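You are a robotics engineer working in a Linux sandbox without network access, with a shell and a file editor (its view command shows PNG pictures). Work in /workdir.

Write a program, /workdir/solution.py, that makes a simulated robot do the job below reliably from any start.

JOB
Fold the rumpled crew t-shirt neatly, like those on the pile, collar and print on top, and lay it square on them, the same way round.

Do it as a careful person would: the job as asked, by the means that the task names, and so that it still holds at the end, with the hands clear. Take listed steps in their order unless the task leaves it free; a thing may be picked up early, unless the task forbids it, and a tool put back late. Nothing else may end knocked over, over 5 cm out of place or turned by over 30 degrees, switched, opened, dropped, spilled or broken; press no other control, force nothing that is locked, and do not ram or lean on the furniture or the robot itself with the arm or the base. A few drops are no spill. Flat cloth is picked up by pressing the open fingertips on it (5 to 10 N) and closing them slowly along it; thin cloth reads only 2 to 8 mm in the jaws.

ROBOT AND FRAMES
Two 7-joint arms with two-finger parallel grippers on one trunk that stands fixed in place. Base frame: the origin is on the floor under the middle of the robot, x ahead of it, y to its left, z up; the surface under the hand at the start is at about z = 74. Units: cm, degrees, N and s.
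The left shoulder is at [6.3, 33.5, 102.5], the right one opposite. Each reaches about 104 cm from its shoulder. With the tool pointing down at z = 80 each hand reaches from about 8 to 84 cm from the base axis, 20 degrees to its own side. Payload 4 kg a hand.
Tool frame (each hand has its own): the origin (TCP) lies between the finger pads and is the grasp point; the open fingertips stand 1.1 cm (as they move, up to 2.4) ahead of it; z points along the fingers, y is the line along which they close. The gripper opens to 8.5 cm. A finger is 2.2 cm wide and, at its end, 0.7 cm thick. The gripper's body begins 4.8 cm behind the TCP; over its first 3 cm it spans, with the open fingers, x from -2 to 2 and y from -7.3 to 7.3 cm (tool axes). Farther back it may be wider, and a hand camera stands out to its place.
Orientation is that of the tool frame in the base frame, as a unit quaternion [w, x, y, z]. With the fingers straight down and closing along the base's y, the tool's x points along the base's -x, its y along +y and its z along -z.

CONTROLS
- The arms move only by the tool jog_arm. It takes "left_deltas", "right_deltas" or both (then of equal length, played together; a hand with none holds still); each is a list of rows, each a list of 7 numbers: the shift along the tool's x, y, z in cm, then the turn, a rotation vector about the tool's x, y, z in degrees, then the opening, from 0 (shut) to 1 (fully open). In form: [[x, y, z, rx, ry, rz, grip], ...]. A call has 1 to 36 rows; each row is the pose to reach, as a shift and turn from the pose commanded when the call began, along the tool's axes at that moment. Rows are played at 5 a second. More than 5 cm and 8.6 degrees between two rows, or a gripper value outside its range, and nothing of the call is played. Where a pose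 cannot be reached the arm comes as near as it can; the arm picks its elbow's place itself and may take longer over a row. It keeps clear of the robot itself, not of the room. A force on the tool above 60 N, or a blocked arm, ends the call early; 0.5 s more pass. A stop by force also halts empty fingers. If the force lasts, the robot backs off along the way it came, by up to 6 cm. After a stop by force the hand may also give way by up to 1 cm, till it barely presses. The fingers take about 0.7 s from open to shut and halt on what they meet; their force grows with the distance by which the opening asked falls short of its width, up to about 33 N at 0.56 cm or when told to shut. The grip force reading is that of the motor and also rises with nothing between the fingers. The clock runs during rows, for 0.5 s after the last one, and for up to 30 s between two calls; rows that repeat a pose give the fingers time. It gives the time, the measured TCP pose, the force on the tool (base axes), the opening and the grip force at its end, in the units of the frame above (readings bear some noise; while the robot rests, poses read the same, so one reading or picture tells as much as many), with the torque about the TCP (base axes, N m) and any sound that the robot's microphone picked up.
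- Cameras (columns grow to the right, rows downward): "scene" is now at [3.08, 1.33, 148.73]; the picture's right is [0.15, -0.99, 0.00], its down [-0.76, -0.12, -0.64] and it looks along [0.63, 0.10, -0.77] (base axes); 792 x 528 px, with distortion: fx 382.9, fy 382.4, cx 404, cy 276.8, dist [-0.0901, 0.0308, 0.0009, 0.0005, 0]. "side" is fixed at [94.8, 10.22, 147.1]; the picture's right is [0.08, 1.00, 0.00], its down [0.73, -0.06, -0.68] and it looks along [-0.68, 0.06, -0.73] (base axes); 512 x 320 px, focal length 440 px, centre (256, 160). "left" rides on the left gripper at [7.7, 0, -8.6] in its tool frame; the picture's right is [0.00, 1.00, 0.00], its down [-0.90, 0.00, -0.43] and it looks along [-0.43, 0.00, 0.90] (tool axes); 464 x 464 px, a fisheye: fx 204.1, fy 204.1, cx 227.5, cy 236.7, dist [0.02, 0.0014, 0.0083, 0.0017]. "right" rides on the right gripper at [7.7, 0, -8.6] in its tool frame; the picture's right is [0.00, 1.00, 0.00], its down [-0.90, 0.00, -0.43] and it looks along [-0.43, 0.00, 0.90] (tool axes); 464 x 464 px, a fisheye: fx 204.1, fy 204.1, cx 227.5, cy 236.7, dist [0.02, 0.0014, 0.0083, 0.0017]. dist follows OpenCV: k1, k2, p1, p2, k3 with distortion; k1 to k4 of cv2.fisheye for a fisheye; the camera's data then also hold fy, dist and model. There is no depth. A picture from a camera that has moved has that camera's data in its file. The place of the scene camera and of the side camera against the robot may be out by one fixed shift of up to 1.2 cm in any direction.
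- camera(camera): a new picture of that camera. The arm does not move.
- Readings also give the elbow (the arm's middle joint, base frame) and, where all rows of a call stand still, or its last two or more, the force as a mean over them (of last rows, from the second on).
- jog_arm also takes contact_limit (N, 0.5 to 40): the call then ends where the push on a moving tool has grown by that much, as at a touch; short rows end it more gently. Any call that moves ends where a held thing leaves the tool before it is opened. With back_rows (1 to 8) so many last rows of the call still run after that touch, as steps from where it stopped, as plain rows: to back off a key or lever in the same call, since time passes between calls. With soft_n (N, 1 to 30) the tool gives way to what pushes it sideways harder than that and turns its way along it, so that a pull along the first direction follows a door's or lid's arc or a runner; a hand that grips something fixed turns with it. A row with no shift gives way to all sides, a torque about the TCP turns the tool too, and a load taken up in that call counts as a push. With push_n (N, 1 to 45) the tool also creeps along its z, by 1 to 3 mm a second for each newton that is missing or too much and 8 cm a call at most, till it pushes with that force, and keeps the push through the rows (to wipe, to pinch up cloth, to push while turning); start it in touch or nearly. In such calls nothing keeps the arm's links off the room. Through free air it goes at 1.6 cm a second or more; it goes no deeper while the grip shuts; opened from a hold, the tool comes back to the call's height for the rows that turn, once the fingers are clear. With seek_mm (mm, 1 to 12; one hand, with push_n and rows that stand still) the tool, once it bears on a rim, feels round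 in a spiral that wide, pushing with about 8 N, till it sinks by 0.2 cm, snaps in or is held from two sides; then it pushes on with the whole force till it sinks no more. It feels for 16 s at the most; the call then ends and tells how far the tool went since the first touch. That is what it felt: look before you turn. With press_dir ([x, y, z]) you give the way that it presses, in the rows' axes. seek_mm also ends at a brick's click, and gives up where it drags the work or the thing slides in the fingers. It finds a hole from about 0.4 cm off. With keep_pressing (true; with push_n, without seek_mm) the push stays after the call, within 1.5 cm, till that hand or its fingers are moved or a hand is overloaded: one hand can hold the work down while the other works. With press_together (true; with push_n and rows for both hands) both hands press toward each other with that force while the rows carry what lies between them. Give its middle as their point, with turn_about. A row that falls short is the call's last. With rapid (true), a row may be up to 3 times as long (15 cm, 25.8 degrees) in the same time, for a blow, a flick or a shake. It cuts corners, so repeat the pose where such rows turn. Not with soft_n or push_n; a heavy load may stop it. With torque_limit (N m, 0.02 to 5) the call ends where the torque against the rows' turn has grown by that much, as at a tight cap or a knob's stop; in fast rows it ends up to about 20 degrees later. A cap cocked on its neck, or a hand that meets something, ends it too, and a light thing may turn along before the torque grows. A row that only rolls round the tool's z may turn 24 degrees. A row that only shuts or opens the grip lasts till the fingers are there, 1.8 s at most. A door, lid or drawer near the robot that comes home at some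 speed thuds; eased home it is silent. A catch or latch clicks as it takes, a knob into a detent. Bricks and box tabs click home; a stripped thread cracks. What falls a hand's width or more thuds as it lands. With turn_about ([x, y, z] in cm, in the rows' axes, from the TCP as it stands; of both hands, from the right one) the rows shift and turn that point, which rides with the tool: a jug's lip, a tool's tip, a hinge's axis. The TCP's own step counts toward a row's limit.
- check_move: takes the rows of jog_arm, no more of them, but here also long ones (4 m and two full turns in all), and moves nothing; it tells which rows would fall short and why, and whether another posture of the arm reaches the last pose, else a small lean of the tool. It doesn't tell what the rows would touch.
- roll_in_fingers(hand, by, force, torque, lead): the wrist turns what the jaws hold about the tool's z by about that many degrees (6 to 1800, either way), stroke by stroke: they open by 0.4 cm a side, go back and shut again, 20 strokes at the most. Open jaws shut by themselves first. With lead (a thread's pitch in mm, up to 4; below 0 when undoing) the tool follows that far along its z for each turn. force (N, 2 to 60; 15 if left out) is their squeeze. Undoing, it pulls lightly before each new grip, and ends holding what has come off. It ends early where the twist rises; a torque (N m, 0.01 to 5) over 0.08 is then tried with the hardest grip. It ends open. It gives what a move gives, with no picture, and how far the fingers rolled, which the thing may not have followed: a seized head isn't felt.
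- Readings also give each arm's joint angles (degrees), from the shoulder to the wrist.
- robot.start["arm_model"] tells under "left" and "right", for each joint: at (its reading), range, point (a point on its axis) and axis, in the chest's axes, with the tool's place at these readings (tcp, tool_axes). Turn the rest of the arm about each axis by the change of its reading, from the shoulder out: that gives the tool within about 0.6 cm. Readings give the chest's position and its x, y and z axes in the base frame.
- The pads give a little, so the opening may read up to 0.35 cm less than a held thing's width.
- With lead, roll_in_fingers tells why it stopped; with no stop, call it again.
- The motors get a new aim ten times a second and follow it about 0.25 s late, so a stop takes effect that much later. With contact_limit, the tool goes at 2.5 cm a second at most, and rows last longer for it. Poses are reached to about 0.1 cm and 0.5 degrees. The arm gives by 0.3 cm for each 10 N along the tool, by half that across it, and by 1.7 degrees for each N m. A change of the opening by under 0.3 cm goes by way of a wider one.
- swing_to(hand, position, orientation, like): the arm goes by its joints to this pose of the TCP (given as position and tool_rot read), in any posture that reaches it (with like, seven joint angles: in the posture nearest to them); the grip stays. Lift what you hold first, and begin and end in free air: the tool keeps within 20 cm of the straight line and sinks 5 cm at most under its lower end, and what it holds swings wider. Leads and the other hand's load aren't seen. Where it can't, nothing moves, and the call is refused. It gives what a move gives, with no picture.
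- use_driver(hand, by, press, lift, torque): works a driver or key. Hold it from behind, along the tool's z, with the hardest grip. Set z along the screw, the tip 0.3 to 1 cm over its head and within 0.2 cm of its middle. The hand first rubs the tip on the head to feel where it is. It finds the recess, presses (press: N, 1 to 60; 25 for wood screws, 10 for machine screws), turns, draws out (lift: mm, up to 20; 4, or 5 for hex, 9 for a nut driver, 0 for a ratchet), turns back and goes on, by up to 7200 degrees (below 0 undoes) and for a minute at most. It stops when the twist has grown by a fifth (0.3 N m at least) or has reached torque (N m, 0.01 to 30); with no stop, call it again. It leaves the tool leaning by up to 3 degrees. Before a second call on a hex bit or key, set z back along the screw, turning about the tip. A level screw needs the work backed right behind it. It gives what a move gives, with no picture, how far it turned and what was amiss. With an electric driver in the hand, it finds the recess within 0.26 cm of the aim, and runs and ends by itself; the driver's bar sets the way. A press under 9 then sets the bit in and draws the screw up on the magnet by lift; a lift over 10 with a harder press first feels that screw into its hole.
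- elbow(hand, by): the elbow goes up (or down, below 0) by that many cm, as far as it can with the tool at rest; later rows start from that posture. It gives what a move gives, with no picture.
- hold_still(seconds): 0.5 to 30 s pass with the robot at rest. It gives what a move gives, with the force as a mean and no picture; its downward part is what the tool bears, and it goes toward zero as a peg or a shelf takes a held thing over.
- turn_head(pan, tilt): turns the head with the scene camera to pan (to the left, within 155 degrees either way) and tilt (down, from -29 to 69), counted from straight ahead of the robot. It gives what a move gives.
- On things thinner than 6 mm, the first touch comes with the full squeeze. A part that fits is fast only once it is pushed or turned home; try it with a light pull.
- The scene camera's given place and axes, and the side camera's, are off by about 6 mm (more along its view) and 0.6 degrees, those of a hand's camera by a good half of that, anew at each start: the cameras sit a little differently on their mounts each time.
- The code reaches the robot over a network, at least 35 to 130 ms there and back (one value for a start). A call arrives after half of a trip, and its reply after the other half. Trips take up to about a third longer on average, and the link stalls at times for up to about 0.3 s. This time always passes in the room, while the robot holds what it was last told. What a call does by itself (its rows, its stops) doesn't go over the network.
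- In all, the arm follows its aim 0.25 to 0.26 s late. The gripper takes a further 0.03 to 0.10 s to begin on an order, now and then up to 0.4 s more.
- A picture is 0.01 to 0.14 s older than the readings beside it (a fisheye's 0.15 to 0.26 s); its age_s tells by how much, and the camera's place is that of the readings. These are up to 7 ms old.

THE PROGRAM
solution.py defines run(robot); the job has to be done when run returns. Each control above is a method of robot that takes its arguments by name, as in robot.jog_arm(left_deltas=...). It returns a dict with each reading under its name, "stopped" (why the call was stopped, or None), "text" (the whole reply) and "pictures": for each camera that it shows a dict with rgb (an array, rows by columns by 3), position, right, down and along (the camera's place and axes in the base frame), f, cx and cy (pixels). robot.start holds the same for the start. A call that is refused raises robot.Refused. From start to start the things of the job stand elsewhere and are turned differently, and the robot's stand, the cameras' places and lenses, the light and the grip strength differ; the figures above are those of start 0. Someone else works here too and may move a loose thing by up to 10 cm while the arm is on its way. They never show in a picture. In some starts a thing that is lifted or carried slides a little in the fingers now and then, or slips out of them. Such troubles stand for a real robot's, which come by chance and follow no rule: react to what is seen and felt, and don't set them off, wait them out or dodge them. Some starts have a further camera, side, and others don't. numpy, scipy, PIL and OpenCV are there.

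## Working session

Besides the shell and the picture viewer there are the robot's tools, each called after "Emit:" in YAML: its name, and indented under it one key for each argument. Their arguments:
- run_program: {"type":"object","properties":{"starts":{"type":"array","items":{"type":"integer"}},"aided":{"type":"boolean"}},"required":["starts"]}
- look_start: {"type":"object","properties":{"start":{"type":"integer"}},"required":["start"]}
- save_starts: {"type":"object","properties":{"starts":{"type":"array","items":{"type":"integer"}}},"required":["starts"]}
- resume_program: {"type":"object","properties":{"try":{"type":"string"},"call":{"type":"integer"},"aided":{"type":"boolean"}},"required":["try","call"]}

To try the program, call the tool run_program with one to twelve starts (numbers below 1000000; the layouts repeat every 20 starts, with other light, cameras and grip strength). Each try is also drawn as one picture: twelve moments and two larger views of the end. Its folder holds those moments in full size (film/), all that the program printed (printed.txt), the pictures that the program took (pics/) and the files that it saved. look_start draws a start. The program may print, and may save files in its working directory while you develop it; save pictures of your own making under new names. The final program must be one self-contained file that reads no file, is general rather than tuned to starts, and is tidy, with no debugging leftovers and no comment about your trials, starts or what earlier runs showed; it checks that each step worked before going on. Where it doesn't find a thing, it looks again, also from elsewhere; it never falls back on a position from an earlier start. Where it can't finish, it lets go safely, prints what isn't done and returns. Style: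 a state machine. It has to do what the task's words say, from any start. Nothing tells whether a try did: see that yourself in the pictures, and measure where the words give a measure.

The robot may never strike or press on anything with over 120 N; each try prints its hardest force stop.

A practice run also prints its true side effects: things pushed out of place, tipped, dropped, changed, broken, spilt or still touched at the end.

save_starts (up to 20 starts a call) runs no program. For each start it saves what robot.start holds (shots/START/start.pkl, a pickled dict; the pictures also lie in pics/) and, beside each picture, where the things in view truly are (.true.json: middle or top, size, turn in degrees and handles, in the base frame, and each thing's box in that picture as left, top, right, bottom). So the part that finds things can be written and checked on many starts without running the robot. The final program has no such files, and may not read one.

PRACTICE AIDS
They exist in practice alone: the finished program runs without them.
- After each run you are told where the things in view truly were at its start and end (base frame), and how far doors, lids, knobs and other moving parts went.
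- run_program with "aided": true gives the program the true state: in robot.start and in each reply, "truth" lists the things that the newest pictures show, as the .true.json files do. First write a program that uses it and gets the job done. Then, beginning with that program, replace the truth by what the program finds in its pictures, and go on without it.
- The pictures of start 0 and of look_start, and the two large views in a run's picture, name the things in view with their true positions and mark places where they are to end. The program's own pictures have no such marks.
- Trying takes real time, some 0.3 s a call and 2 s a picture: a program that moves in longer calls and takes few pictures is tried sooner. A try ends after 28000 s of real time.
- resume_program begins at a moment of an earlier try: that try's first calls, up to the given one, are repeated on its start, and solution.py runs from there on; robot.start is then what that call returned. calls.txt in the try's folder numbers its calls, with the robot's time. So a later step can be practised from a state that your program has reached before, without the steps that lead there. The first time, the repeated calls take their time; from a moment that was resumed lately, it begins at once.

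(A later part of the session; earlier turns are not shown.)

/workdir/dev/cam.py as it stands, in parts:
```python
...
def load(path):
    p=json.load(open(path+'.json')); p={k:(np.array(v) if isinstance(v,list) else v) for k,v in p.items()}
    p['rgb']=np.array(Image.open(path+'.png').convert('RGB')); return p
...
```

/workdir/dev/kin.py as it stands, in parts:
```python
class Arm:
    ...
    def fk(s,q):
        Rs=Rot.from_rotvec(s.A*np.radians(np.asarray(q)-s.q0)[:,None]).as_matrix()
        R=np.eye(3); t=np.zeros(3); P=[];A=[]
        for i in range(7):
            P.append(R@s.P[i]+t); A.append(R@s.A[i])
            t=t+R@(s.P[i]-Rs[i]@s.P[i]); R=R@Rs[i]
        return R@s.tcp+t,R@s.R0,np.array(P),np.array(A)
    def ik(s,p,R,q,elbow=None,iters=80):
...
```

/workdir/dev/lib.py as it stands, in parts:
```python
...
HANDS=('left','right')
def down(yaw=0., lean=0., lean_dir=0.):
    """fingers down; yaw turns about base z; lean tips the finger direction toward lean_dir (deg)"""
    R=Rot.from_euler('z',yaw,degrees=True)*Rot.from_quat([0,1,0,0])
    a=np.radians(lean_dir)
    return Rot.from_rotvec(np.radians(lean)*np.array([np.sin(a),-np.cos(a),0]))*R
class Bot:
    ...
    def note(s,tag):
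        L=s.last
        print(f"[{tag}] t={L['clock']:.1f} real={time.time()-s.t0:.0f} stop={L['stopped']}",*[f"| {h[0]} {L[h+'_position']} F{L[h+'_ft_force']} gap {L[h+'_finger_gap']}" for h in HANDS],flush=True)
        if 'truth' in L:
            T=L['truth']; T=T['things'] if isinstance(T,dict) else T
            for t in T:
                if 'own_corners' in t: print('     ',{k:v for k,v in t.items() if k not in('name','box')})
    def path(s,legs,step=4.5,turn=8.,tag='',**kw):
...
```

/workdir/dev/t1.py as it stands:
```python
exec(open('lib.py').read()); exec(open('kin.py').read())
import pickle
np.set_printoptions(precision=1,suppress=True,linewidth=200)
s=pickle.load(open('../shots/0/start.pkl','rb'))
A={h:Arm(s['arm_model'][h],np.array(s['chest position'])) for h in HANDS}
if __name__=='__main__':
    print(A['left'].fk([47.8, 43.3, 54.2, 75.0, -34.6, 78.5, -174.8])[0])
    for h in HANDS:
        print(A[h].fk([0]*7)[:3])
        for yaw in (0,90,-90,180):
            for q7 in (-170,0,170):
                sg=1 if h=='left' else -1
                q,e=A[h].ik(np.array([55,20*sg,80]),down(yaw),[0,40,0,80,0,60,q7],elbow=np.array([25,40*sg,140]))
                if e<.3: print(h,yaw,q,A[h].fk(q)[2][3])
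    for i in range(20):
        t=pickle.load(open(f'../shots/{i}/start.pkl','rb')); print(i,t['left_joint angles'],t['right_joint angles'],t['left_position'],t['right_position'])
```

```bash
cd /workdir/dev; cat >> lib.py <<'EOF'
def hold(az,lean): return down(az+180,lean,az)
def shirt(b):
    T=b.last.get('truth',[])
    for t in T:
        if 'own_corners' in t: b.T=t
    return b.T
def arms(b):
    return {h:Arm(b.r.start['arm_model'][h],np.array(b.r.start['chest position'])) for h in HANDS}
SG={'left':1,'right':-1}
def quat(R):
    x,y,z,w=R.as_quat(); return [float(w),float(x),float(y),float(z)]
def swing(b,h,p,R,elbow=None,seed=(0,40,0,80,0,60,0)):
    A=arms(b)[h]
    q,e=A.ik(np.array(p,float),R,seed,elbow=np.array(elbow if elbow is not None else [20,45*SG[h],135]))
    b.last=b.r.swing_to(hand=h,position=[float(v) for v in p],orientation=quat(R),like=[float(v) for v in q]); b.note('swing')
    print(q.round(),e,b.last[h+'_joint angles'])
EOF
sed -i "s/if k not in('name','box')/if k in('own_corners','neck','lies_open','top_z')/; s/gap {L\[h+'_finger_gap'\]}\"/gap {L[h+'_finger_gap']} q{[int(v) for v in L[h+'_joint angles']]}\"/" lib.py
cat > t2.py <<'EOF'
exec(open('t1.py').read().split("if __name__")[0])
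def tr(h,poses,q=None):
    for p,R in poses:
        q,e=A[h].ik(np.array(p,float),R,(0,40,0,80,0,60,0) if q is None else q,elbow=np.array([20,45*SG[h],135]))
        print(h,p,q,round(e,2),'elbow',A[h].fk(q)[2][3],'wrist',A[h].fk(q)[2][5])
if __name__=='__main__':
  tr('right',[([50,2,76],hold(45,0)),([50,5,110],hold(45,20)),([52,8,140],hold(50,70)),([52,8,165],hold(50,100)),([52,8,175],hold(50,115)),([55,-20,150],hold(40,80)),([85,-20,140],hold(20,80)),([95,-20,130],hold(10,80))])
  tr('left',[([50,35,100],hold(-60,30)),([52,20,88],hold(-60,65)),([52,8,85],hold(-60,65)),([52,8,95],hold(-60,80)),([55,45,150],hold(-10,80)),([90,45,140],hold(0,80)),([95,45,130],hold(0,80)),([40,45,78],hold(0,0)),([100,35,77],hold(0,50))])
EOF
python3 t2.py
```

```text
right [50, 2, 76] [ 20.8  57.5 -33.8  79.9  35.8  53.4 -18.8] 0.0 elbow [ 39.2 -21.1 125.4] wrist [ 50.    2.  106.9]
right [50, 5, 110] [  8.1  33.3 -59.9  70.   34.6  72.5 -18.4] 0.0 elbow [ 28.6 -30.6 137.9] wrist [ 42.5  -2.5 139.1]
right [52, 8, 140] [ -24.1   28.  -101.5   74.2   54.9   43.2  -25.9] 0.0 elbow [ 23.  -42.  139.9] wrist [ 33.3 -14.3 150.6]
right [52, 8, 165] [-14.1  25.7 -99.8  53.6  65.3  30.3 -26.6] 0.0 elbow [ 22.8 -38.6 140.7] wrist [ 32.4 -15.4 159.6]
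right [52, 8, 175] [ -0.4  25.1 -86.5  41.4  67.8  19.  -27.1] 0.0 elbow [ 23.3 -34.2 140.9] wrist [ 34.  -13.5 161.9]
right [55, -20, 150] [ -63.1   40.9 -133.    72.7   51.8   51.5   -9.7] 0.0 elbow [ 16.9 -58.  134.6] wrist [ 31.7 -39.6 155.4]
right [85, -20, 140] [-19.5  35.1 -53.4  50.9  29.9  24.5  -1.4] 0.0 elbow [ 28.1 -41.7 137.2] wrist [ 56.4 -30.4 145.4]
right [95, -20, 130] [ -5.2  45.9 -36.9  44.3  57.5  18.3 -32.2] 0.0 elbow [ 35.7 -36.4 132.1] wrist [ 65.  -25.3 135.4]
left [50, 35, 100] [-52.3  21.7 -39.3 102.5 -19.2  54.3  86.4] 0.0 elbow [ 14.7  45.4 141.7] wrist [ 42.3  48.4 126.8]
left [52, 20, 88] [-30.   46.4 -14.1 126.9  84.4 -53.9  -7.1] 0.0 elbow [ 32.   48.6 131.6] wrist [ 38.   44.3 101.1]
left [52, 8, 85] [-16.   53.6 -23.2 129.8  54.8 -49.8  12.5] 0.0 elbow [ 38.2  42.9 127.7] wrist [38.  32.3 98.1]
left [52, 8, 95] [-20.   49.2 -23.4 132.4  62.  -64.    7.5] 0.0 elbow [ 35.6  44.4 130.1] wrist [ 36.8  34.4 100.4]
left [55, 45, 150] [-167.9  -37.7  -44.6   73.6   46.4 -115.  -129.9] 1.39 elbow [ 31.4  26.8 135.5] wrist [ 25.   50.3 155.4]
left [90, 45, 140] [-173.   -36.  -143.7   41.2  113.2  -37.5 -136.3] 14.68 elbow [ 30.7  28.3 136.3] wrist [ 59.6  36.6 145.4]
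left [95, 45, 130] [-173.   -43.5 -143.9   46.7   96.3  -30.2 -119.3] 13.25 elbow [ 34.8  27.7 132.7] wrist [ 64.7  37.2 135.4]
left [40, 45, 78] [-173.   -36.7 -147.6  122.2  142.   -31.3 -119.5] 6.43 elbow [ 31.   28.2 136. ] wrist [ 40.9  40.8 109. ]
left [100, 35, 77] [-173.   -78.3 -173.    38.4  154.   -14.4 -157.4] 14.49 elbow [ 46.7  26.2 110.9] wrist [74.8 24.5 96.9]
```

```bash
cd /workdir/dev; cat > lib.py <<'EOF'
import time
import numpy as np, cv2
from scipy.spatial.transform import Rotation as Rot
HANDS=('left','right')
SG={'left':1,'right':-1}
TABLE=74.
def down(yaw=0., lean=0., lean_dir=0.):
    R=Rot.from_euler('z',yaw,degrees=True)*Rot.from_quat([0,1,0,0])
    a=np.radians(lean_dir)
    return Rot.from_rotvec(np.radians(lean)*np.array([np.sin(a),-np.cos(a),0]))*R
def field(h,p,yaw,reach=67.):
    d=np.array(p,float)-[6,33.2*SG[h],102.5]; r=np.hypot(d[0],d[1]); D=np.linalg.norm(d)
    c=(D*D+31**2-reach**2)/(2*31*D)
    lean=max(0.,np.degrees(np.arctan2(r,-d[2])-np.arccos(np.clip(c,-1,.97))))
    return down(yaw,lean,np.degrees(np.arctan2(d[1],d[0])))
def quat(R):
    x,y,z,w=R.as_quat(); return [float(w),float(x),float(y),float(z)]
class Bot:
    def __init__(s,robot):
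        s.r=robot; s.last=robot.start; s.t0=time.time(); s.T=None
        s.grip={h:(0. if robot.start[h+'_finger_gap']<1.5 else min(1.,robot.start[h+'_finger_gap']/8.5)) for h in HANDS}
        s.yaw={}
        for h in HANDS:
            R=s.rot(h); z=R.apply([0,0,1]); ax=np.cross(z,[0,0,-1]); n=np.linalg.norm(ax)
            x=(Rot.from_rotvec(ax/(n+1e-9)*np.arctan2(n,-z[2]))*R).apply([1,0,0])
            s.yaw[h]=np.degrees(np.arctan2(-x[1],-x[0]))%360
        s.note('start')
    def pos(s,h): return np.array(s.last[h+'_position'],float)
    def rot(s,h):
        w,x,y,z=s.last[h+'_tool_rot']; return Rot.from_quat([x,y,z,w])
    def note(s,tag):
        L=s.last
        print(f"[{tag}] t={L['clock']:.1f} real={time.time()-s.t0:.0f} stop={L['stopped']}",*[f"| {h[0]} {np.round(L[h+'_position'],1).tolist()} F{L[h+'_ft_force']} gap {L[h+'_finger_gap']} q{[int(v) for v in L[h+'_joint angles']]}" for h in HANDS],flush=True)
        for t in L.get('truth') or []:
            if 'own_corners' in t:
                if t!=s.T: print('      own',t['own_corners'],'neck',t['neck'],'open',t['lies_open'],'top',t['top_z'])
                s.T=t
    def path(s,legs,step=4.5,turn=8.,tag='',**kw):
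        """legs: list of dict hand->(pos|None,yaw|None,grip|None), optional 'n' rows, 'step'"""
        hands=[h for h in HANDS if any(h in l for l in legs)]
        cur={h:(s.pos(h),s.yaw[h],s.grip[h]) for h in hands}; rows={h:[] for h in hands}
        off={h:(field(h,*cur[h][:2]).inv()*s.rot(h)).as_rotvec() for h in hands}
        for k,l in enumerate(legs):
            nx={}
            for h in hands:
                g=l.get(h,(None,None,None)); g=tuple(g)+(None,)*(3-len(g))
                nx[h]=tuple(cur[h][i] if g[i] is None else (np.array(g[i],float) if i==0 else g[i]) for i in range(3))
            u=np.linspace(0,1,41); cost=np.zeros(40)
            def at(h,t):
                p=cur[h][0]*(1-t)+nx[h][0]*t
                return p,field(h,p,cur[h][1]*(1-t)+nx[h][1]*t)*Rot.from_rotvec(off[h]*(1-t)*(k==0))
            for h in hands:
                S=[at(h,t) for t in u]
                cost=np.maximum(cost,[max(np.linalg.norm(b[0]-a[0])/l.get('step',step),np.degrees((a[1].inv()*b[1]).magnitude())/l.get('turn',turn)) for a,b in zip(S,S[1:])])
            cum=np.r_[0,np.cumsum(cost+1e-6)]; n=max(l.get('n',1),int(np.ceil(cum[-1]-1e-3)))
            for i in range(1,n+1):
                t=np.interp(cum[-1]*i/n,cum,u)
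                for h in hands: rows[h].append((*at(h,t),cur[h][2]+(nx[h][2]-cur[h][2])*(i/n if l.get('ramp') else 1)))
            cur=nx
        N=len(rows[hands[0]])
        for a in range(0,N,36):
            args={}
            for h in hands:
                p0,R0=s.pos(h),s.rot(h)
                args[h+'_deltas']=[[*map(float,R0.inv().apply(p-p0)),*map(float,np.degrees((R0.inv()*R).as_rotvec())),float(g)] for p,R,g in rows[h][a:a+36]]
                s.grip[h]=rows[h][a:a+36][-1][2]
            s.last=s.r.jog_arm(**args,**kw); s.note(tag)
            if s.last['stopped']: print(s.last['text']); break
        for h in hands: s.yaw[h]=cur[h][1]
        return s.last
    def go(s,tag='',step=4.5,n=1,ramp=False,**kw):
        leg={h:kw.pop(h) for h in HANDS if h in kw}; leg['n']=n; leg['ramp']=ramp
        return s.path([leg],step=step,tag=tag,**kw)
    def cam(s,c):
        r=s.r.camera(camera=c); s.last={**s.last,**r}; s.note('cam '+c); return r['pictures'][c]
    def head(s,pan,tilt):
        s.last=s.r.turn_head(pan=pan,tilt=tilt); s.note('head'); return s.last
    def wait(s,t):
        s.last=s.r.hold_still(seconds=t); s.note('wait'); return s.last
    def swing(s,h,p,yaw,elbow=None):
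        A=Arm(s.r.start['arm_model'][h],np.array(s.r.start['chest position'])); R=field(h,p,yaw)
        q,e=A.ik(np.array(p,float),R,(0,40,0,80,0,60,0),elbow=np.array(elbow if elbow is not None else [25,40*SG[h],135]))
        s.last=s.r.swing_to(hand=h,position=[float(v) for v in p],orientation=quat(R),like=[float(v) for v in q]); s.yaw[h]=yaw; s.note('swing')
EOF
cat > e2.py <<'EOF'
def pinch(b,h,xy,yaw,opening=.5,mode='push'):
    b.path([{h:([xy[0],xy[1],92],yaw,opening)},{h:([xy[0],xy[1],77.2],)}],tag='reach')
    if mode=='push':
        rows=[[0,0,0,0,0,0,opening]]*4+[[0,0,0,0,0,0,opening*(1-i/3)] for i in (1,2,3)]
        b.last=b.r.jog_arm(**{h+'_deltas':rows},push_n=7); b.grip[h]=0.; b.note('pinch')
    else:
        b.path([{h:([xy[0],xy[1],76.1],),'n':2},{h:([xy[0],xy[1],76.3],None,0.),'n':4,'ramp':True}],tag='pinch')
def inward(b,k,d=2.):
    c=np.array(b.T['own_corners'][k][:2]); m=np.array(b.T['centre'][:2]); v=(m-c)/np.linalg.norm(m-c); return c+v*d
def run(robot):
    b=Bot(robot); f=robot.start['pictures']['scene']['f']
    exp={382.9:'sleeves',364.7:'diag',447.6:'hem'}[f]; mode='push' if exp=='sleeves' else 'pos'
    b.swing('left',[40,42,110],180); b.swing('right',[48,-5,105],200)
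    b.head(10,45)
    if exp=='hem': pinch(b,'right',inward(b,0,1),180,mode=mode)
    else: pinch(b,'right',inward(b,2),200,mode=mode)
    b.path([{'right':([55,8,100],200)},{'right':([55,12,172],220)}],tag='lift')
    b.cam('scene'); b.head(10,10); b.cam('scene'); b.head(10,45)
    own=np.array(b.T['own_corners']); k={'sleeves':3,'diag':int(np.argmin(own[:2,2])),'hem':2+int(np.argmin(own[2:,2]))}[exp]
    L=b.pos('right')[2]-own[k,2]
    b.path([{'right':([58,25,74+L+2],)},{'right':([60,-10,74+L-30],)}],tag='trail')
    b.cam('scene')
    pinch(b,'left',inward(b,k),180,mode=mode)
    b.path([{'left':([58,35,110],180),'right':([58,-15,135],180)},{'left':([60,46,150],),'right':([60,-22,150],)}],tag='raise')
    b.head(10,20); b.cam('scene')
    for i in range(5):
        b.go(right=(b.pos('right')+[0,-4,0],),n=2,tag='stretch')
        if abs(b.last['right_ft_force'][1])>4: break
    b.cam('scene')
    dy=b.pos('left')[1]-b.pos('right')[1]-3
    b.path([{'left':([35,47,135],),'right':([35,47-dy,135],)},{'left':([40,47,100],),'right':([40,47-dy,100],)},{'left':([85,47,84],),'right':([85,47-dy,84],)},{'left':([88,47,79],),'right':([88,47-dy,79],)}],tag='lay')
    b.go(left=(None,None,.6),right=(None,None,.6),tag='open')
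    b.path([{'left':([85,45,100],),'right':([85,47-dy,100],)},{'left':([35,42,125],),'right':([35,-35,125],)}],tag='away')
    b.head(10,50); b.cam('scene'); b.cam('left'); b.cam('side')
EOF
cat > fake.py <<'EOF'
import pickle,copy,sys
import numpy as np
class Fake:
    class Refused(Exception): pass
    def __init__(s,n,G):
        s.G=G; s.start=pickle.load(open(f'/workdir/shots/{n}/start.pkl','rb')); s.L=dict(s.start)
        import json; s.start['truth']=s.L['truth']=json.load(open(f'/workdir/shots/{n}/pics/000_scene.true.json'))['things']
        s.A={h:G['Arm'](s.start['arm_model'][h],np.array(s.start['chest position'])) for h in ('left','right')}
        s.q={h:np.array(s.start[h+'_joint angles']) for h in s.A}
    def upd(s,h):
        Rot=s.G['Rot']; p,R,P,_=s.A[h].fk(s.q[h]); s.L[h+'_position']=p.tolist(); x,y,z,w=Rot.from_matrix(R).as_quat(); s.L[h+'_tool_rot']=[w,x,y,z]; s.L[h+'_joint angles']=s.q[h].tolist()
        if P[3:,1].max()>50: print('  !! wall',h,P[3:,1].round())
    def jog_arm(s,rapid=False,**k):
        Rot=s.G['Rot']
        for h in s.A:
            rows=k.get(h+'_deltas')
            if not rows: continue
            p0=np.array(s.L[h+'_position']); w,x,y,z=s.L[h+'_tool_rot']; R0=Rot.from_quat([x,y,z,w]); prev=np.zeros(7)
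            for r in rows:
                r=np.array(r); m=3 if rapid else 1
                assert np.linalg.norm(r[:3]-prev[:3])<=5*m and np.degrees((Rot.from_rotvec(prev[3:6],degrees=True).inv()*Rot.from_rotvec(r[3:6],degrees=True)).magnitude())<=8.6*m,(prev,r); prev=r
                q,e=s.A[h].ik(p0+R0.apply(r[:3]),R0*Rot.from_rotvec(r[3:6],degrees=True),s.q[h])
                if e>.5 or np.abs(q-s.q[h]).max()>20*m: print('  !! short/jump',h,round(e,1),(p0+R0.apply(r[:3])).round(),q.round(),np.abs(q-s.q[h]).max().round())
                s.q[h]=q; s.upd(h)
            n=len(rows)
        s.L['clock']+=n*.2+.7; return dict(s.L)
    def swing_to(s,hand,position,orientation,like): s.q[hand]=np.array(like); s.upd(hand); s.L['clock']+=3; return dict(s.L)
    def camera(s,camera): return dict(s.L)
    def turn_head(s,**k): s.L['clock']+=1.3; return dict(s.L)
    def hold_still(s,seconds): s.L['clock']+=seconds; return dict(s.L)
if __name__=='__main__':
    G={}; exec(open('/workdir/solution.py').read(),G); G['run'](Fake(int(sys.argv[1]),G))
EOF
cat lib.py kin.py e2.py > ../solution.py; python3 fake.py 0 | sed 's/F\[[^]]*\]//g'
```

```text
[start] t=0.0 real=0 stop=None | l [49.9, 38.0, 108.8]  gap 8.51 q[32, 24, 62, 78, -21, 89, -152] | r [45.0, -9.3, 110.4]  gap 8.51 q[16, 21, -23, 70, 8, 89, 141]
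      own [[48.3, 13.9, 74.4], [58.7, 16.6, 74.2], [49.6, 2.2, 75.2], [50.8, 20.7, 74.1]] neck [68.6, 11.6, 74.5] open 0.12 top 88.4
[swing] t=3.0 real=0 stop=None | l [40.0, 42.0, 110.0]  gap 8.51 q[-63, 11, -59, 89, 10, 84, 3] | r [45.0, -9.3, 110.4]  gap 8.51 q[16, 21, -23, 70, 8, 89, 141]
[swing] t=6.0 real=0 stop=None | l [40.0, 42.0, 110.0]  gap 8.51 q[-63, 11, -59, 89, 10, 84, 3] | r [48.0, -5.0, 105.0]  gap 8.51 q[5, 37, -57, 68, 30, 89, -36]
[head] t=7.3 real=0 stop=None | l [40.0, 42.0, 110.0]  gap 8.51 q[-63, 11, -59, 89, 10, 84, 3] | r [48.0, -5.0, 105.0]  gap 8.51 q[5, 37, -57, 68, 30, 89, -36]
[reach] t=9.6 real=0 stop=None | l [40.0, 42.0, 110.0]  gap 8.51 q[-63, 11, -59, 89, 10, 84, 3] | r [50.7, 3.9, 77.2]  gap 8.51 q[17, 61, -45, 75, 45, 61, -49]
[pinch] t=11.7 real=0 stop=None | l [40.0, 42.0, 110.0]  gap 8.51 q[-63, 11, -59, 89, 10, 84, 3] | r [50.7, 3.9, 77.2]  gap 8.51 q[17, 61, -45, 75, 45, 61, -49]
  !! short/jump right 0.0 [ 55.  12. 172.] [ 62.  16.  34.  50.  48.  -9. -65.] 71.0
[lift] t=17.2 real=0 stop=None | l [40.0, 42.0, 110.0]  gap 8.51 q[-63, 11, -59, 89, 10, 84, 3] | r [55.0, 12.0, 172.0]  gap 8.51 q[62, 16, 34, 49, 48, -8, -65]
[cam scene] t=17.2 real=0 stop=None | l [40.0, 42.0, 110.0]  gap 8.51 q[-63, 11, -59, 89, 10, 84, 3] | r [55.0, 12.0, 172.0]  gap 8.51 q[62, 16, 34, 49, 48, -8, -65]
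[head] t=18.5 real=0 stop=None | l [40.0, 42.0, 110.0]  gap 8.51 q[-63, 11, -59, 89, 10, 84, 3] | r [55.0, 12.0, 172.0]  gap 8.51 q[62, 16, 34, 49, 48, -8, -65]
[cam scene] t=18.5 real=0 stop=None | l [40.0, 42.0, 110.0]  gap 8.51 q[-63, 11, -59, 89, 10, 84, 3] | r [55.0, 12.0, 172.0]  gap 8.51 q[62, 16, 34, 49, 48, -8, -65]
[head] t=19.8 real=0 stop=None | l [40.0, 42.0, 110.0]  gap 8.51 q[-63, 11, -59, 89, 10, 84, 3] | r [55.0, 12.0, 172.0]  gap 8.51 q[62, 16, 34, 49, 48, -8, -65]
  !! short/jump right 0.0 [ 56.  18. 173.] [ 36.  29. -28.  29.  72.   7. -58.] 55.0
  !! short/jump right 1.8 [ 57.  22. 173.] [ 46.  41. -56.   4.  60.  18. -11.] 47.0
  !! short/jump right 17.9 [ 58.  25. 174.] [ 55.  45. -65.   4.  55.  21.   7.] 19.0
  !! short/jump right 0.0 [ 58.  22. 171.] [ 38.  37. -44.  18.  67.  13. -36.] 43.0
  !! short/jump right 0.0 [ 58.  19. 168.] [ 55.  25.  25.  42.  57.  -7. -76.] 69.0
  !! short/jump right 0.0 [ 59.  14. 164.] [ 20.  20. -40.  48.  63.  13. -47.] 62.0
[trail] t=23.7 real=0 stop=None | l [40.0, 42.0, 110.0]  gap 8.51 q[-63, 11, -59, 89, 10, 84, 3] | r [60.0, -10.0, 141.9]  gap 8.51 q[-15, 17, -67, 47, 33, 71, 2]
[cam scene] t=23.7 real=0 stop=None | l [40.0, 42.0, 110.0]  gap 8.51 q[-63, 11, -59, 89, 10, 84, 3] | r [60.0, -10.0, 141.9]  gap 8.51 q[-15, 17, -67, 47, 33, 71, 2]
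[reach] t=26.6 real=0 stop=None | l [52.3, 19.4, 77.2]  gap 8.51 q[-7, 50, -38, 97, 41, 46, -50] | r [60.0, -10.0, 141.9]  gap 8.51 q[-15, 17, -67, 47, 33, 71, 2]
[pinch] t=28.7 real=0 stop=None | l [52.3, 19.4, 77.2]  gap 8.51 q[-7, 50, -38, 97, 41, 46, -50] | r [60.0, -10.0, 141.9]  gap 8.51 q[-15, 17, -67, 47, 33, 71, 2]
[raise] t=33.2 real=0 stop=None | l [60.0, 46.0, 150.0]  gap 8.51 q[-59, 8, -60, 47, 18, 64, 5] | r [60.0, -22.0, 150.0]  gap 8.51 q[-36, 8, -63, 47, 18, 64, -19]
[head] t=34.5 real=0 stop=None | l [60.0, 46.0, 150.0]  gap 8.51 q[-59, 8, -60, 47, 18, 64, 5] | r [60.0, -22.0, 150.0]  gap 8.51 q[-36, 8, -63, 47, 18, 64, -19]
[cam scene] t=34.5 real=0 stop=None | l [60.0, 46.0, 150.0]  gap 8.51 q[-59, 8, -60, 47, 18, 64, 5] | r [60.0, -22.0, 150.0]  gap 8.51 q[-36, 8, -63, 47, 18, 64, -19]
[stretch] t=35.6 real=0 stop=None | l [60.0, 46.0, 150.0]  gap 8.51 q[-59, 8, -60, 47, 18, 64, 5] | r [60.0, -26.0, 150.0]  gap 8.51 q[-41, 7, -63, 47, 16, 65, -14]
[stretch] t=36.7 real=0 stop=None | l [60.0, 46.0, 150.0]  gap 8.51 q[-59, 8, -60, 47, 18, 64, 5] | r [60.0, -30.0, 150.0]  gap 8.51 q[-46, 7, -62, 47, 15, 66, -9]
[stretch] t=37.8 real=0 stop=None | l [60.0, 46.0, 150.0]  gap 8.51 q[-59, 8, -60, 47, 18, 64, 5] | r [60.0, -34.0, 150.0]  gap 8.51 q[-50, 6, -61, 47, 15, 66, -5]
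[stretch] t=38.9 real=0 stop=None | l [60.0, 46.0, 150.0]  gap 8.51 q[-59, 8, -60, 47, 18, 64, 5] | r [60.0, -38.0, 150.0]  gap 8.51 q[-53, 7, -61, 47, 15, 65, -1]
[stretch] t=40.0 real=0 stop=None | l [60.0, 46.0, 150.0]  gap 8.51 q[-59, 8, -60, 47, 18, 64, 5] | r [59.9, -42.0, 150.0]  gap 8.51 q[-56, 7, -60, 47, 15, 65, 2]
[cam scene] t=40.0 real=0 stop=None | l [60.0, 46.0, 150.0]  gap 8.51 q[-59, 8, -60, 47, 18, 64, 5] | r [59.9, -42.0, 150.0]  gap 8.51 q[-56, 7, -60, 47, 15, 65, 2]
  !! short/jump left 3.3 [ 35.  47. 133.] [-66.   8. -53.  48.   9. 115.  18.] 13.0
  !! short/jump left 6.1 [ 36.  47. 130.] [-50.  11. -37.  47.   8. 115.  18.] 16.0
  !! short/jump right 3.7 [ 35. -38. 135.] [-69.   2. -61.  48.   2. 115.   9.] 5.0
  !! short/jump right 7.1 [ 35. -38. 133.] [-49.   7. -51.  47.   8. 115.   3.] 20.0
  !! short/jump right 5.7 [ 36. -38. 130.] [-43.   8. -43.  52.   6. 115.   4.] 8.0
[lay] t=46.5 real=0 stop=None | l [88.0, 47.0, 79.0]  gap 8.51 q[-17, 69, -23, 48, 33, 35, -7] | r [88.0, -38.0, 79.0]  gap 8.51 q[-12, 69, -27, 48, 37, 39, -15]
[open] t=47.4 real=0 stop=None | l [88.0, 47.0, 79.0]  gap 8.51 q[-17, 69, -23, 48, 33, 35, -7] | r [88.0, -38.0, 79.0]  gap 8.51 q[-12, 69, -27, 48, 37, 39, -15]
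[away] t=51.7 real=0 stop=None | l [35.0, 42.0, 125.0]  gap 8.51 q[-49, 2, -34, 66, 1, 111, 15] | r [35.0, -35.0, 125.0]  gap 8.51 q[-43, 0, -40, 68, 0, 111, 3]
[head] t=53.0 real=0 stop=None | l [35.0, 42.0, 125.0]  gap 8.51 q[-49, 2, -34, 66, 1, 111, 15] | r [35.0, -35.0, 125.0]  gap 8.51 q[-43, 0, -40, 68, 0, 111, 3]
[cam scene] t=53.0 real=0 stop=None | l [35.0, 42.0, 125.0]  gap 8.51 q[-49, 2, -34, 66, 1, 111, 15] | r [35.0, -35.0, 125.0]  gap 8.51 q[-43, 0, -40, 68, 0, 111, 3]
[cam left] t=53.0 real=0 stop=None | l [35.0, 42.0, 125.0]  gap 8.51 q[-49, 2, -34, 66, 1, 111, 15] | r [35.0, -35.0, 125.0]  gap 8.51 q[-43, 0, -40, 68, 0, 111, 3]
[cam side] t=53.0 real=0 stop=None | l [35.0, 42.0, 125.0]  gap 8.51 q[-49, 2, -34, 66, 1, 111, 15] | r [35.0, -35.0, 125.0]  gap 8.51 q[-43, 0, -40, 68, 0, 111, 3]
```

```bash
cd /workdir/dev; sed -i 's/lean=max(0.,np.degrees/lean=max(0.,(p[2]-112)*1.35,np.degrees/' lib.py
sed -i 's/\[55,12,172\],220/[50,4,168],220/; s/b.path(\[{.right.:(\[58,25,74+L+2\],)},{.right.:(\[60,-10,74+L-30\],)}\]/b.path([{"right":([52,14,min(160,74+L-4)],)},{"right":([56,-18,74+L-32],)}]/' e2.py
cat lib.py kin.py e2.py > ../solution.py; python3 fake.py 0 | sed 's/F\[[^]]*\]//g' | grep -v -e head -e cam
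```

```text
[start] t=0.0 real=0 stop=None | l [49.9, 38.0, 108.8]  gap 8.51 q[32, 24, 62, 78, -21, 89, -152] | r [45.0, -9.3, 110.4]  gap 8.51 q[16, 21, -23, 70, 8, 89, 141]
      own [[48.3, 13.9, 74.4], [58.7, 16.6, 74.2], [49.6, 2.2, 75.2], [50.8, 20.7, 74.1]] neck [68.6, 11.6, 74.5] open 0.12 top 88.4
[swing] t=3.0 real=0 stop=None | l [40.0, 42.0, 110.0]  gap 8.51 q[-63, 11, -59, 89, 10, 84, 3] | r [45.0, -9.3, 110.4]  gap 8.51 q[16, 21, -23, 70, 8, 89, 141]
[swing] t=6.0 real=0 stop=None | l [40.0, 42.0, 110.0]  gap 8.51 q[-63, 11, -59, 89, 10, 84, 3] | r [48.0, -5.0, 105.0]  gap 8.51 q[5, 37, -57, 68, 30, 89, -36]
[reach] t=9.6 real=0 stop=None | l [40.0, 42.0, 110.0]  gap 8.51 q[-63, 11, -59, 89, 10, 84, 3] | r [50.7, 3.9, 77.2]  gap 8.51 q[17, 61, -45, 75, 45, 61, -49]
[pinch] t=11.7 real=0 stop=None | l [40.0, 42.0, 110.0]  gap 8.51 q[-63, 11, -59, 89, 10, 84, 3] | r [50.7, 3.9, 77.2]  gap 8.51 q[17, 61, -45, 75, 45, 61, -49]
[lift] t=16.8 real=0 stop=None | l [40.0, 42.0, 110.0]  gap 8.51 q[-63, 11, -59, 89, 10, 84, 3] | r [50.0, 4.0, 168.0]  gap 8.51 q[-13, 9, -72, 47, 33, 32, -16]
[trail] t=22.5 real=0 stop=None | l [40.0, 42.0, 110.0]  gap 8.51 q[-63, 11, -59, 89, 10, 84, 3] | r [56.0, -18.0, 135.9]  gap 8.51 q[-22, 17, -68, 47, 29, 87, 9]
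[reach] t=25.4 real=0 stop=None | l [52.3, 19.4, 77.2]  gap 8.51 q[-7, 50, -38, 97, 41, 46, -50] | r [56.0, -18.0, 135.9]  gap 8.51 q[-22, 17, -68, 47, 29, 87, 9]
[pinch] t=27.5 real=0 stop=None | l [52.3, 19.4, 77.2]  gap 8.51 q[-7, 50, -38, 97, 41, 46, -50] | r [56.0, -18.0, 135.9]  gap 8.51 q[-22, 17, -68, 47, 29, 87, 9]
[raise] t=32.0 real=0 stop=None | l [60.0, 46.0, 150.0]  gap 8.51 q[-59, 8, -60, 47, 18, 64, 5] | r [60.0, -22.0, 150.0]  gap 8.51 q[-36, 8, -64, 47, 19, 64, -19]
[stretch] t=34.4 real=0 stop=None | l [60.0, 46.0, 150.0]  gap 8.51 q[-59, 8, -60, 47, 18, 64, 5] | r [60.0, -26.0, 150.0]  gap 8.51 q[-42, 7, -64, 47, 17, 65, -15]
[stretch] t=35.5 real=0 stop=None | l [60.0, 46.0, 150.0]  gap 8.51 q[-59, 8, -60, 47, 18, 64, 5] | r [60.0, -30.0, 150.0]  gap 8.51 q[-47, 7, -64, 47, 16, 66, -10]
[stretch] t=36.6 real=0 stop=None | l [60.0, 46.0, 150.0]  gap 8.51 q[-59, 8, -60, 47, 18, 64, 5] | r [60.0, -34.0, 150.0]  gap 8.51 q[-50, 7, -63, 47, 15, 66, -5]
[stretch] t=37.7 real=0 stop=None | l [60.0, 46.0, 150.0]  gap 8.51 q[-59, 8, -60, 47, 18, 64, 5] | r [60.0, -38.0, 150.0]  gap 8.51 q[-54, 7, -62, 47, 16, 66, -1]
[stretch] t=38.8 real=0 stop=None | l [60.0, 46.0, 150.0]  gap 8.51 q[-59, 8, -60, 47, 18, 64, 5] | r [59.9, -42.0, 150.0]  gap 8.51 q[-57, 7, -61, 47, 16, 65, 2]
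  !! wall left [52. 48. 47. 47.]
  !! wall left [52. 49. 47. 47.]
  !! wall left [53. 49. 47. 47.]
  !! wall left [53. 49. 47. 47.]
  !! wall left [52. 48. 47. 47.]
  !! wall left [50. 48. 47. 47.]
  !! short/jump right 0.0 [ 38. -38. 113.] [-80.   8. -80.  89.   8.  88.   0.] 22.0
[lay] t=45.1 real=0 stop=None | l [88.0, 47.0, 79.0]  gap 8.51 q[-22, 72, -38, 47, 52, 40, -15] | r [88.0, -38.0, 79.0]  gap 8.51 q[-16, 72, -41, 47, 54, 43, -21]
[open] t=46.0 real=0 stop=None | l [88.0, 47.0, 79.0]  gap 8.51 q[-22, 72, -38, 47, 52, 40, -15] | r [88.0, -38.0, 79.0]  gap 8.51 q[-16, 72, -41, 47, 54, 43, -21]
  !! short/jump right 0.0 [ 39. -35. 123.] [-82. -14. -53.  80. -18.  95.  25.] 22.0
[away] t=50.3 real=0 stop=None | l [35.0, 42.0, 125.0]  gap 8.51 q[-85, -17, -39, 80, -19, 96, 41] | r [35.0, -35.0, 125.0]  gap 8.51 q[-76, -20, -37, 81, -22, 99, 32]
```

```bash
cd /workdir/dev; python3 - <<'EOF'
s=open('e2.py').read()
s=s.replace("[35,47,135]","[38,44,140]").replace("[35,47-dy,135]","[38,44-dy,140]").replace("[40,47,100]","[52,44,108]").replace("[40,47-dy,100]","[52,44-dy,108]").replace("[85,47,84]","[82,46,84]").replace("[85,47-dy,84]","[82,46-dy,84]").replace("[88,47,79]","[90,46,79]").replace("[88,47-dy,79]","[90,46-dy,79]").replace("[35,42,125]","[42,42,130]").replace("[35,-35,125]","[42,-35,130]")
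open('e2.py','w').write(s)
EOF
cat lib.py kin.py e2.py > ../solution.py; python3 fake.py 0 | sed 's/F\[[^]]*\]//g' | grep '!!'
```

```text
  !! wall left [50. 46. 44. 44.]
  !! wall left [51. 46. 44. 44.]
  !! wall left [51. 47. 44. 44.]
  !! wall left [51. 47. 45. 45.]
  !! wall left [51. 47. 45. 45.]
  !! wall left [50. 47. 45. 45.]
  !! wall left [50. 46. 45. 45.]
  !! wall left [50. 46. 45. 45.]
  !! short/jump left 0.0 [ 42.  42. 130.] [-93. -10. -57.  68. -17.  94.  30.] 28.0
  !! short/jump right 0.0 [ 46. -35. 128.] [-76.   4. -77.  67.   5.  91.   1.] 23.0
  !! short/jump right 0.0 [ 42. -35. 130.] [-79. -12. -52.  69. -19.  95.  21.] 26.0
```

Emit:
run_program:
  starts: [0,3,5]
  aided: true

```text
start 0: the program ran to its end; ended at 74 s after 26 calls; force stops 0; side effects: none; picture: runs/004_start0/film.png
truly, at the start (base frame, cm): blue crew t-shirt middle [57.7, 14.7, 78.4], its own corners (two of the hem, then the upper outer ends) [[48.3, 13.9, 74.4], [58.7, 16.6, 74.2], [49.6, 2.2, 75.2], [50.8, 20.7, 74.1]], the middle of its top edge [68.6, 11.6, 74.5], 12% lying open; folded crew t-shirt middle [54.3, -33.7, 77.7], turned -79.0 degrees; folded crew t-shirt middle [54.5, -32.5, 75.7], turned -82.0 degrees; shirt board middle [54.1, -33.5, 74.4], turned -81.0 degrees
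truly, at the end (base frame, cm): blue crew t-shirt middle [78.0, 17.4, 75.4], its own corners (two of the hem, then the upper outer ends) [[66.1, 43.1, 74.2], [58.1, 18.9, 76.1], [93.7, -0.3, 78.2], [77.6, 39.8, 74.5]], the middle of its top edge [72.3, 9.4, 74.2], 45% lying open
al=797 stop=None | l [59.2, 34.3, 139.5] F[-0.4, -25.0, 2.0] gap 0.24 q[-46, 12, -58, 48, 10, 78, 1] | r [57.7, -19.4, 146.0] F[1.1, 25.9, -4.0] gap 0.45 q[-32, 8, -62, 48, 17, 72, -21]
      own [[59.3, 28.9, 98.4], [55.4, 10.1, 105.6], [58.9, -19.0, 142.9], [66.9, 33.9, 106.9]] neck [67.5, 4.1, 118.4] open 0.14 top 146.4
[cam scene] t=60.0 real=799 stop=None | l [59.2, 34.3, 139.5] F[-0.4, -25.0, 2.0] gap 0.24 q[-46, 12, -58, 48, 10, 78, 1] | r [57.7, -19.4, 146.0] F[1.1, 25.9, -4.0] gap 0.45 q[-32, 8, -62, 48, 17, 72, -21]
      own [[59.0, 29.3, 98.4], [55.4, 10.2, 105.7], [58.8, -19.1, 142.8], [66.9, 34.0, 106.9]] neck [67.4, 4.1, 118.3] open 0.14 top 146.4
[lay] t=66.1 real=887 stop=None | l [89.4, 47.7, 78.4] F[0.5, -25.1, 0.3] gap 0.24 q[-22, 72, -35, 48, 49, 34, -14] | r [90.6, -6.2, 79.0] F[-1.3, 24.6, -0.3] gap 0.52 q[5, 75, -35, 48, 64, 23, -55]
      own [[54.1, 46.5, 74.2], [58.2, 22.9, 75.9], [91.0, -5.7, 75.8], [66.5, 49.2, 74.1]] neck [74.2, 18.6, 74.1] open 0.51 top 79.3
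[open] t=67.6 real=918 stop=None | l [89.2, 51.0, 78.6] F[-0.2, -0.2, 0.6] gap 5.12 q[-21, 72, -32, 46, 51, 35, -16] | r [91.3, -9.3, 78.8] F[-0.2, -0.1, 0.1] gap 5.11 q[5, 74, -32, 48, 65, 25, -57]
      own [[66.1, 43.1, 74.2], [58.1, 18.9, 76.1], [92.9, -9.1, 76.1], [77.6, 39.8, 74.5]] neck [72.3, 9.4, 74.2] open 0.46 top 79.9
[away] t=72.5 real=951 stop=None | l [41.8, 42.0, 129.8] F[-1.1, 0.1, 0.2] gap 5.12 q[-76, -8, -47, 69, -12, 92, 25] | r [42.3, -35.1, 130.4] F[0.1, 0.4, -0.4] gap 5.11 q[-66, -8, -47, 67, -12, 94, 15]
      own [[66.1, 43.1, 74.2], [58.1, 18.9, 76.1], [93.7, -0.3, 78.2], [77.6, 39.8, 74.5]] neck [72.3, 9.4, 74.2] open 0.45 top 79.0
[head] t=74.0 real=953 stop=None | l [41.9, 42.0, 129.8] F[-0.3, 0.4, -0.5] gap 5.12 q[-76, -8, -47, 69, -11, 92, 24] | r [42.3, -35.1, 130.4] F[-0.7, -0.2, 0.2] gap 5.11 q[-66, -8, -47, 67, -12, 94, 15]
[cam scene] t=74.0 real=954 stop=None | l [41.9, 42.0, 129.8] F[-0.3, 0.4, -0.5] gap 5.12 q[-76, -8, -47, 69, -11, 92, 24] | r [42.3, -35.1, 130.4] F[-0.7, -0.2, 0.2] gap 5.11 q[-66, -8, -47, 67, -12, 94, 15]
[cam left] t=74.0 real=955 stop=None | l [41.9, 42.0, 129.8] F[-0.3, 0.4, -0.5] gap 5.12 q[-76, -8, -47, 69, -11, 92, 24] | r [42.3, -35.1, 130.4] F[-0.7, -0.2, 0.2] gap 5.11 q[-66, -8, -47, 67, -12, 94, 15]
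[cam side] t=74.0 real=956 stop=None | l [41.9, 42.0, 129.8] F[-0.3, 0.4, -0.5] gap 5.12 q[-76, -8, -47, 69, -11, 92, 24] | r [42.3, -35.1, 130.4] F[-0.7, -0.2, 0.2] gap 5.11 q[-66, -8, -47, 67, -12, 94, 15]

start 3: the program ran to its end; ended at 74 s after 26 calls; force stops 0; side effects: none; picture: runs/004_start3/film.png
truly, at the start (base frame, cm): blue crew t-shirt middle [57.7, 14.8, 78.4], its own corners (two of the hem, then the upper outer ends) [[48.3, 13.9, 74.4], [58.7, 16.6, 74.2], [49.6, 2.2, 75.2], [50.8, 20.7, 74.1]], the middle of its top edge [68.6, 11.6, 74.5], 12% lying open; folded crew t-shirt middle [56.4, -33.1, 77.7], turned -96.0 degrees; folded crew t-shirt middle [56.9, -33.3, 75.7], turned -99.0 degrees; shirt board middle [56.3, -32.9, 74.4], turned -98.0 degrees
truly, at the end (base frame, cm): blue crew t-shirt middle [81.1, 16.0, 74.6], its own corners (two of the hem, then the upper outer ends) [[89.4, 48.4, 74.2], [65.3, 23.3, 75.2], [92.9, -22.7, 74.7], [58.5, 31.3, 74.1]], the middle of its top edge [64.4, -2.8, 74.2], 58% lying open
al=749 stop=None | l [60.4, 45.0, 149.5] F[0.7, -6.7, -0.6] gap 0.79 q[-54, 7, -53, 48, 15, 63, 6] | r [60.0, -25.5, 150.2] F[-1.8, 6.3, 0.1] gap 0.3 q[-40, 8, -63, 46, 18, 66, -15]
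      own [[66.1, 48.3, 144.7], [63.6, 20.0, 123.2], [61.9, -25.9, 147.5], [65.7, 27.8, 109.7]] neck [63.8, -5.3, 120.8] open 0.12 top 152.0
[cam scene] t=60.1 real=752 stop=None | l [60.4, 45.0, 149.5] F[0.7, -6.7, -0.6] gap 0.79 q[-54, 7, -53, 48, 15, 63, 6] | r [60.0, -25.5, 150.2] F[-1.8, 6.3, 0.1] gap 0.3 q[-40, 8, -63, 46, 18, 66, -15]
      own [[66.1, 48.3, 144.7], [63.6, 20.0, 123.2], [61.9, -25.8, 147.5], [65.7, 27.9, 109.7]] neck [63.8, -5.2, 120.8] open 0.12 top 152.0
[lay] t=66.5 real=862 stop=None | l [89.7, 46.4, 78.4] F[0.2, -3.5, 1.4] gap 0.66 q[-20, 72, -35, 47, 51, 34, -17] | r [89.7, -22.1, 78.3] F[-0.2, 4.1, 0.5] gap 0.3 q[-5, 73, -40, 48, 59, 36, -37]
      own [[89.2, 48.9, 74.2], [65.4, 23.5, 75.4], [90.3, -22.7, 75.4], [58.4, 31.3, 74.1]] neck [64.6, -2.8, 74.2] open 0.57 top 79.1
[open] t=67.8 real=883 stop=None | l [89.7, 46.9, 78.6] F[0.1, 0.0, 0.0] gap 5.18 q[-20, 72, -34, 48, 51, 34, -17] | r [89.9, -22.5, 78.6] F[-0.1, 0.4, -0.1] gap 5.12 q[-5, 73, -40, 47, 58, 38, -35]
      own [[89.4, 48.4, 74.2], [65.3, 23.3, 75.2], [92.9, -22.7, 74.7], [58.5, 31.3, 74.1]] neck [64.4, -2.8, 74.2] open 0.58 top 77.9
[away] t=72.4 real=902 stop=None | l [41.8, 42.0, 130.0] F[-0.2, -0.8, 1.2] gap 5.18 q[-75, -7, -46, 68, -11, 92, 24] | r [41.8, -35.2, 130.0] F[0.3, 0.5, 0.8] gap 5.12 q[-71, -10, -47, 69, -16, 94, 19]
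      own [[89.4, 48.4, 74.2], [65.3, 23.3, 75.2], [92.9, -22.7, 74.7], [58.5, 31.3, 74.1]] neck [64.4, -2.8, 74.2] open 0.58 top 77.8
[head] t=73.9 real=905 stop=None | l [41.9, 42.0, 130.0] F[0.5, 0.3, -0.2] gap 5.18 q[-75, -7, -46, 68, -11, 92, 24] | r [41.9, -35.3, 130.0] F[-0.7, -0.2, 0.1] gap 5.12 q[-71, -10, -47, 69, -16, 94, 18]
[cam scene] t=73.9 real=906 stop=None | l [41.9, 42.0, 130.0] F[0.5, 0.3, -0.2] gap 5.18 q[-75, -7, -46, 68, -11, 92, 24] | r [41.9, -35.3, 130.0] F[-0.7, -0.2, 0.1] gap 5.12 q[-71, -10, -47, 69, -16, 94, 18]
[cam left] t=73.9 real=907 stop=None | l [41.9, 42.0, 130.0] F[0.5, 0.3, -0.2] gap 5.18 q[-75, -7, -46, 68, -11, 92, 24] | r [41.9, -35.3, 130.0] F[-0.7, -0.2, 0.1] gap 5.12 q[-71, -10, -47, 69, -16, 94, 18]
[cam side] t=73.9 real=908 stop=None | l [41.9, 42.0, 130.0] F[0.5, 0.3, -0.2] gap 5.18 q[-75, -7, -46, 68, -11, 92, 24] | r [41.9, -35.3, 130.0] F[-0.7, -0.2, 0.1] gap 5.12 q[-71, -10, -47, 69, -16, 94, 18]

start 5: the program ran to its end; ended at 67 s after 26 calls; force stops 0; side effects: crew tee is still touched; picture: runs/004_start5/film.png
truly, at the start (base frame, cm): blue crew t-shirt middle [57.7, 14.7, 78.4], its own corners (two of the hem, then the upper outer ends) [[48.3, 13.9, 74.4], [58.7, 16.6, 74.2], [49.6, 2.2, 75.2], [50.8, 20.7, 74.1]], the middle of its top edge [68.6, 11.6, 74.5], 12% lying open
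truly, at the end (base frame, cm): blue crew t-shirt middle [46.2, 36.0, 90.6], its own corners (two of the hem, then the upper outer ends) [[70.3, 35.2, 74.5], [44.5, 26.3, 79.6], [45.5, 39.1, 120.4], [42.1, 16.5, 74.1]], the middle of its top edge [34.0, 44.6, 90.0], 22% lying open
147.2], [64.0, -1.4, 128.8], [62.5, 45.1, 148.0], [62.0, -5.1, 109.3]] neck [63.5, 27.9, 122.9] open 0.14 top 152.7
[lay] t=57.9 real=763 stop=None | l [89.8, 47.8, 78.9] F[-0.8, -7.9, 0.5] gap 0.39 q[-21, 72, -35, 47, 51, 34, -15] | r [89.7, -20.8, 78.9] F[0.2, 7.5, -0.7] gap 0.7 q[-5, 73, -41, 48, 59, 37, -37]
      own [[89.6, -20.3, 75.9], [74.1, 2.5, 74.1], [90.9, 48.3, 76.3], [52.6, -2.3, 74.1]] neck [66.2, 32.2, 74.2] open 0.55 top 81.4
[open] t=60.5 real=815 stop=None | l [89.4, 48.4, 78.5] F[-0.3, 0.5, -0.1] gap 5.08 q[-21, 72, -33, 48, 52, 33, -17] | r [89.8, -21.6, 78.6] F[-0.5, 0.4, -0.3] gap 5.16 q[-5, 73, -41, 48, 59, 37, -37]
      own [[90.8, -22.3, 74.3], [74.0, 4.3, 74.2], [90.6, 50.4, 74.3], [53.5, -2.4, 74.1]] neck [65.3, 32.9, 74.2] open 0.59 top 78.3
[away] t=65.1 real=879 stop=None | l [41.7, 42.0, 130.2] F[-1.3, 0.1, -1.1] gap 5.08 q[-76, -7, -47, 68, -11, 93, 24] | r [41.7, -35.0, 130.4] F[-0.9, 0.5, 0.7] gap 5.16 q[-70, -10, -47, 68, -15, 94, 17]
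      own [[70.9, 35.0, 74.5], [44.9, 26.1, 79.9], [45.4, 39.4, 120.4], [42.6, 16.3, 74.1]] neck [33.2, 43.2, 90.1] open 0.22 top 127.7
[head] t=66.5 real=895 stop=None | l [41.7, 42.0, 130.1] F[-0.2, 0.1, -1.5] gap 5.08 q[-75, -7, -47, 68, -11, 93, 24] | r [41.8, -35.0, 130.4] F[-0.5, 0.0, -0.6] gap 5.16 q[-70, -10, -47, 68, -15, 94, 17]
      own [[70.3, 35.2, 74.5], [44.5, 26.3, 79.7], [45.5, 39.2, 120.4], [42.1, 16.5, 74.1]] neck [34.0, 44.6, 90.0] open 0.22 top 127.7
[cam scene] t=66.5 real=897 stop=None | l [41.7, 42.0, 130.1] F[-0.2, 0.1, -1.5] gap 5.08 q[-75, -7, -47, 68, -11, 93, 24] | r [41.8, -35.0, 130.4] F[-0.5, 0.0, -0.6] gap 5.16 q[-70, -10, -47, 68, -15, 94, 17]
      own [[70.3, 35.2, 74.5], [44.5, 26.3, 79.7], [45.5, 39.2, 120.4], [42.1, 16.5, 74.1]] neck [34.1, 44.7, 90.0] open 0.22 top 127.7
[cam left] t=66.5 real=899 stop=None | l [41.7, 42.0, 130.1] F[-0.2, 0.1, -1.5] gap 5.08 q[-75, -7, -47, 68, -11, 93, 24] | r [41.8, -35.0, 130.4] F[-0.5, 0.0, -0.6] gap 5.16 q[-70, -10, -47, 68, -15, 94, 17]
      own [[70.3, 35.2, 74.5], [44.5, 26.3, 79.7], [45.5, 39.1, 120.4], [42.1, 16.5, 74.1]] neck [34.1, 44.7, 90.0] open 0.22 top 127.7
[cam side] t=66.5 real=900 stop=None | l [41.7, 42.0, 130.1] F[-0.2, 0.1, -1.5] gap 5.08 q[-75, -7, -47, 68, -11, 93, 24] | r [41.8, -35.0, 130.4] F[-0.5, 0.0, -0.6] gap 5.16 q[-70, -10, -47, 68, -15, 94, 17]
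      own [[70.3, 35.2, 74.5], [44.5, 26.3, 79.6], [45.5, 39.1, 120.4], [42.1, 16.5, 74.1]] neck [34.0, 44.6, 90.0] open 0.22 top 127.7
```

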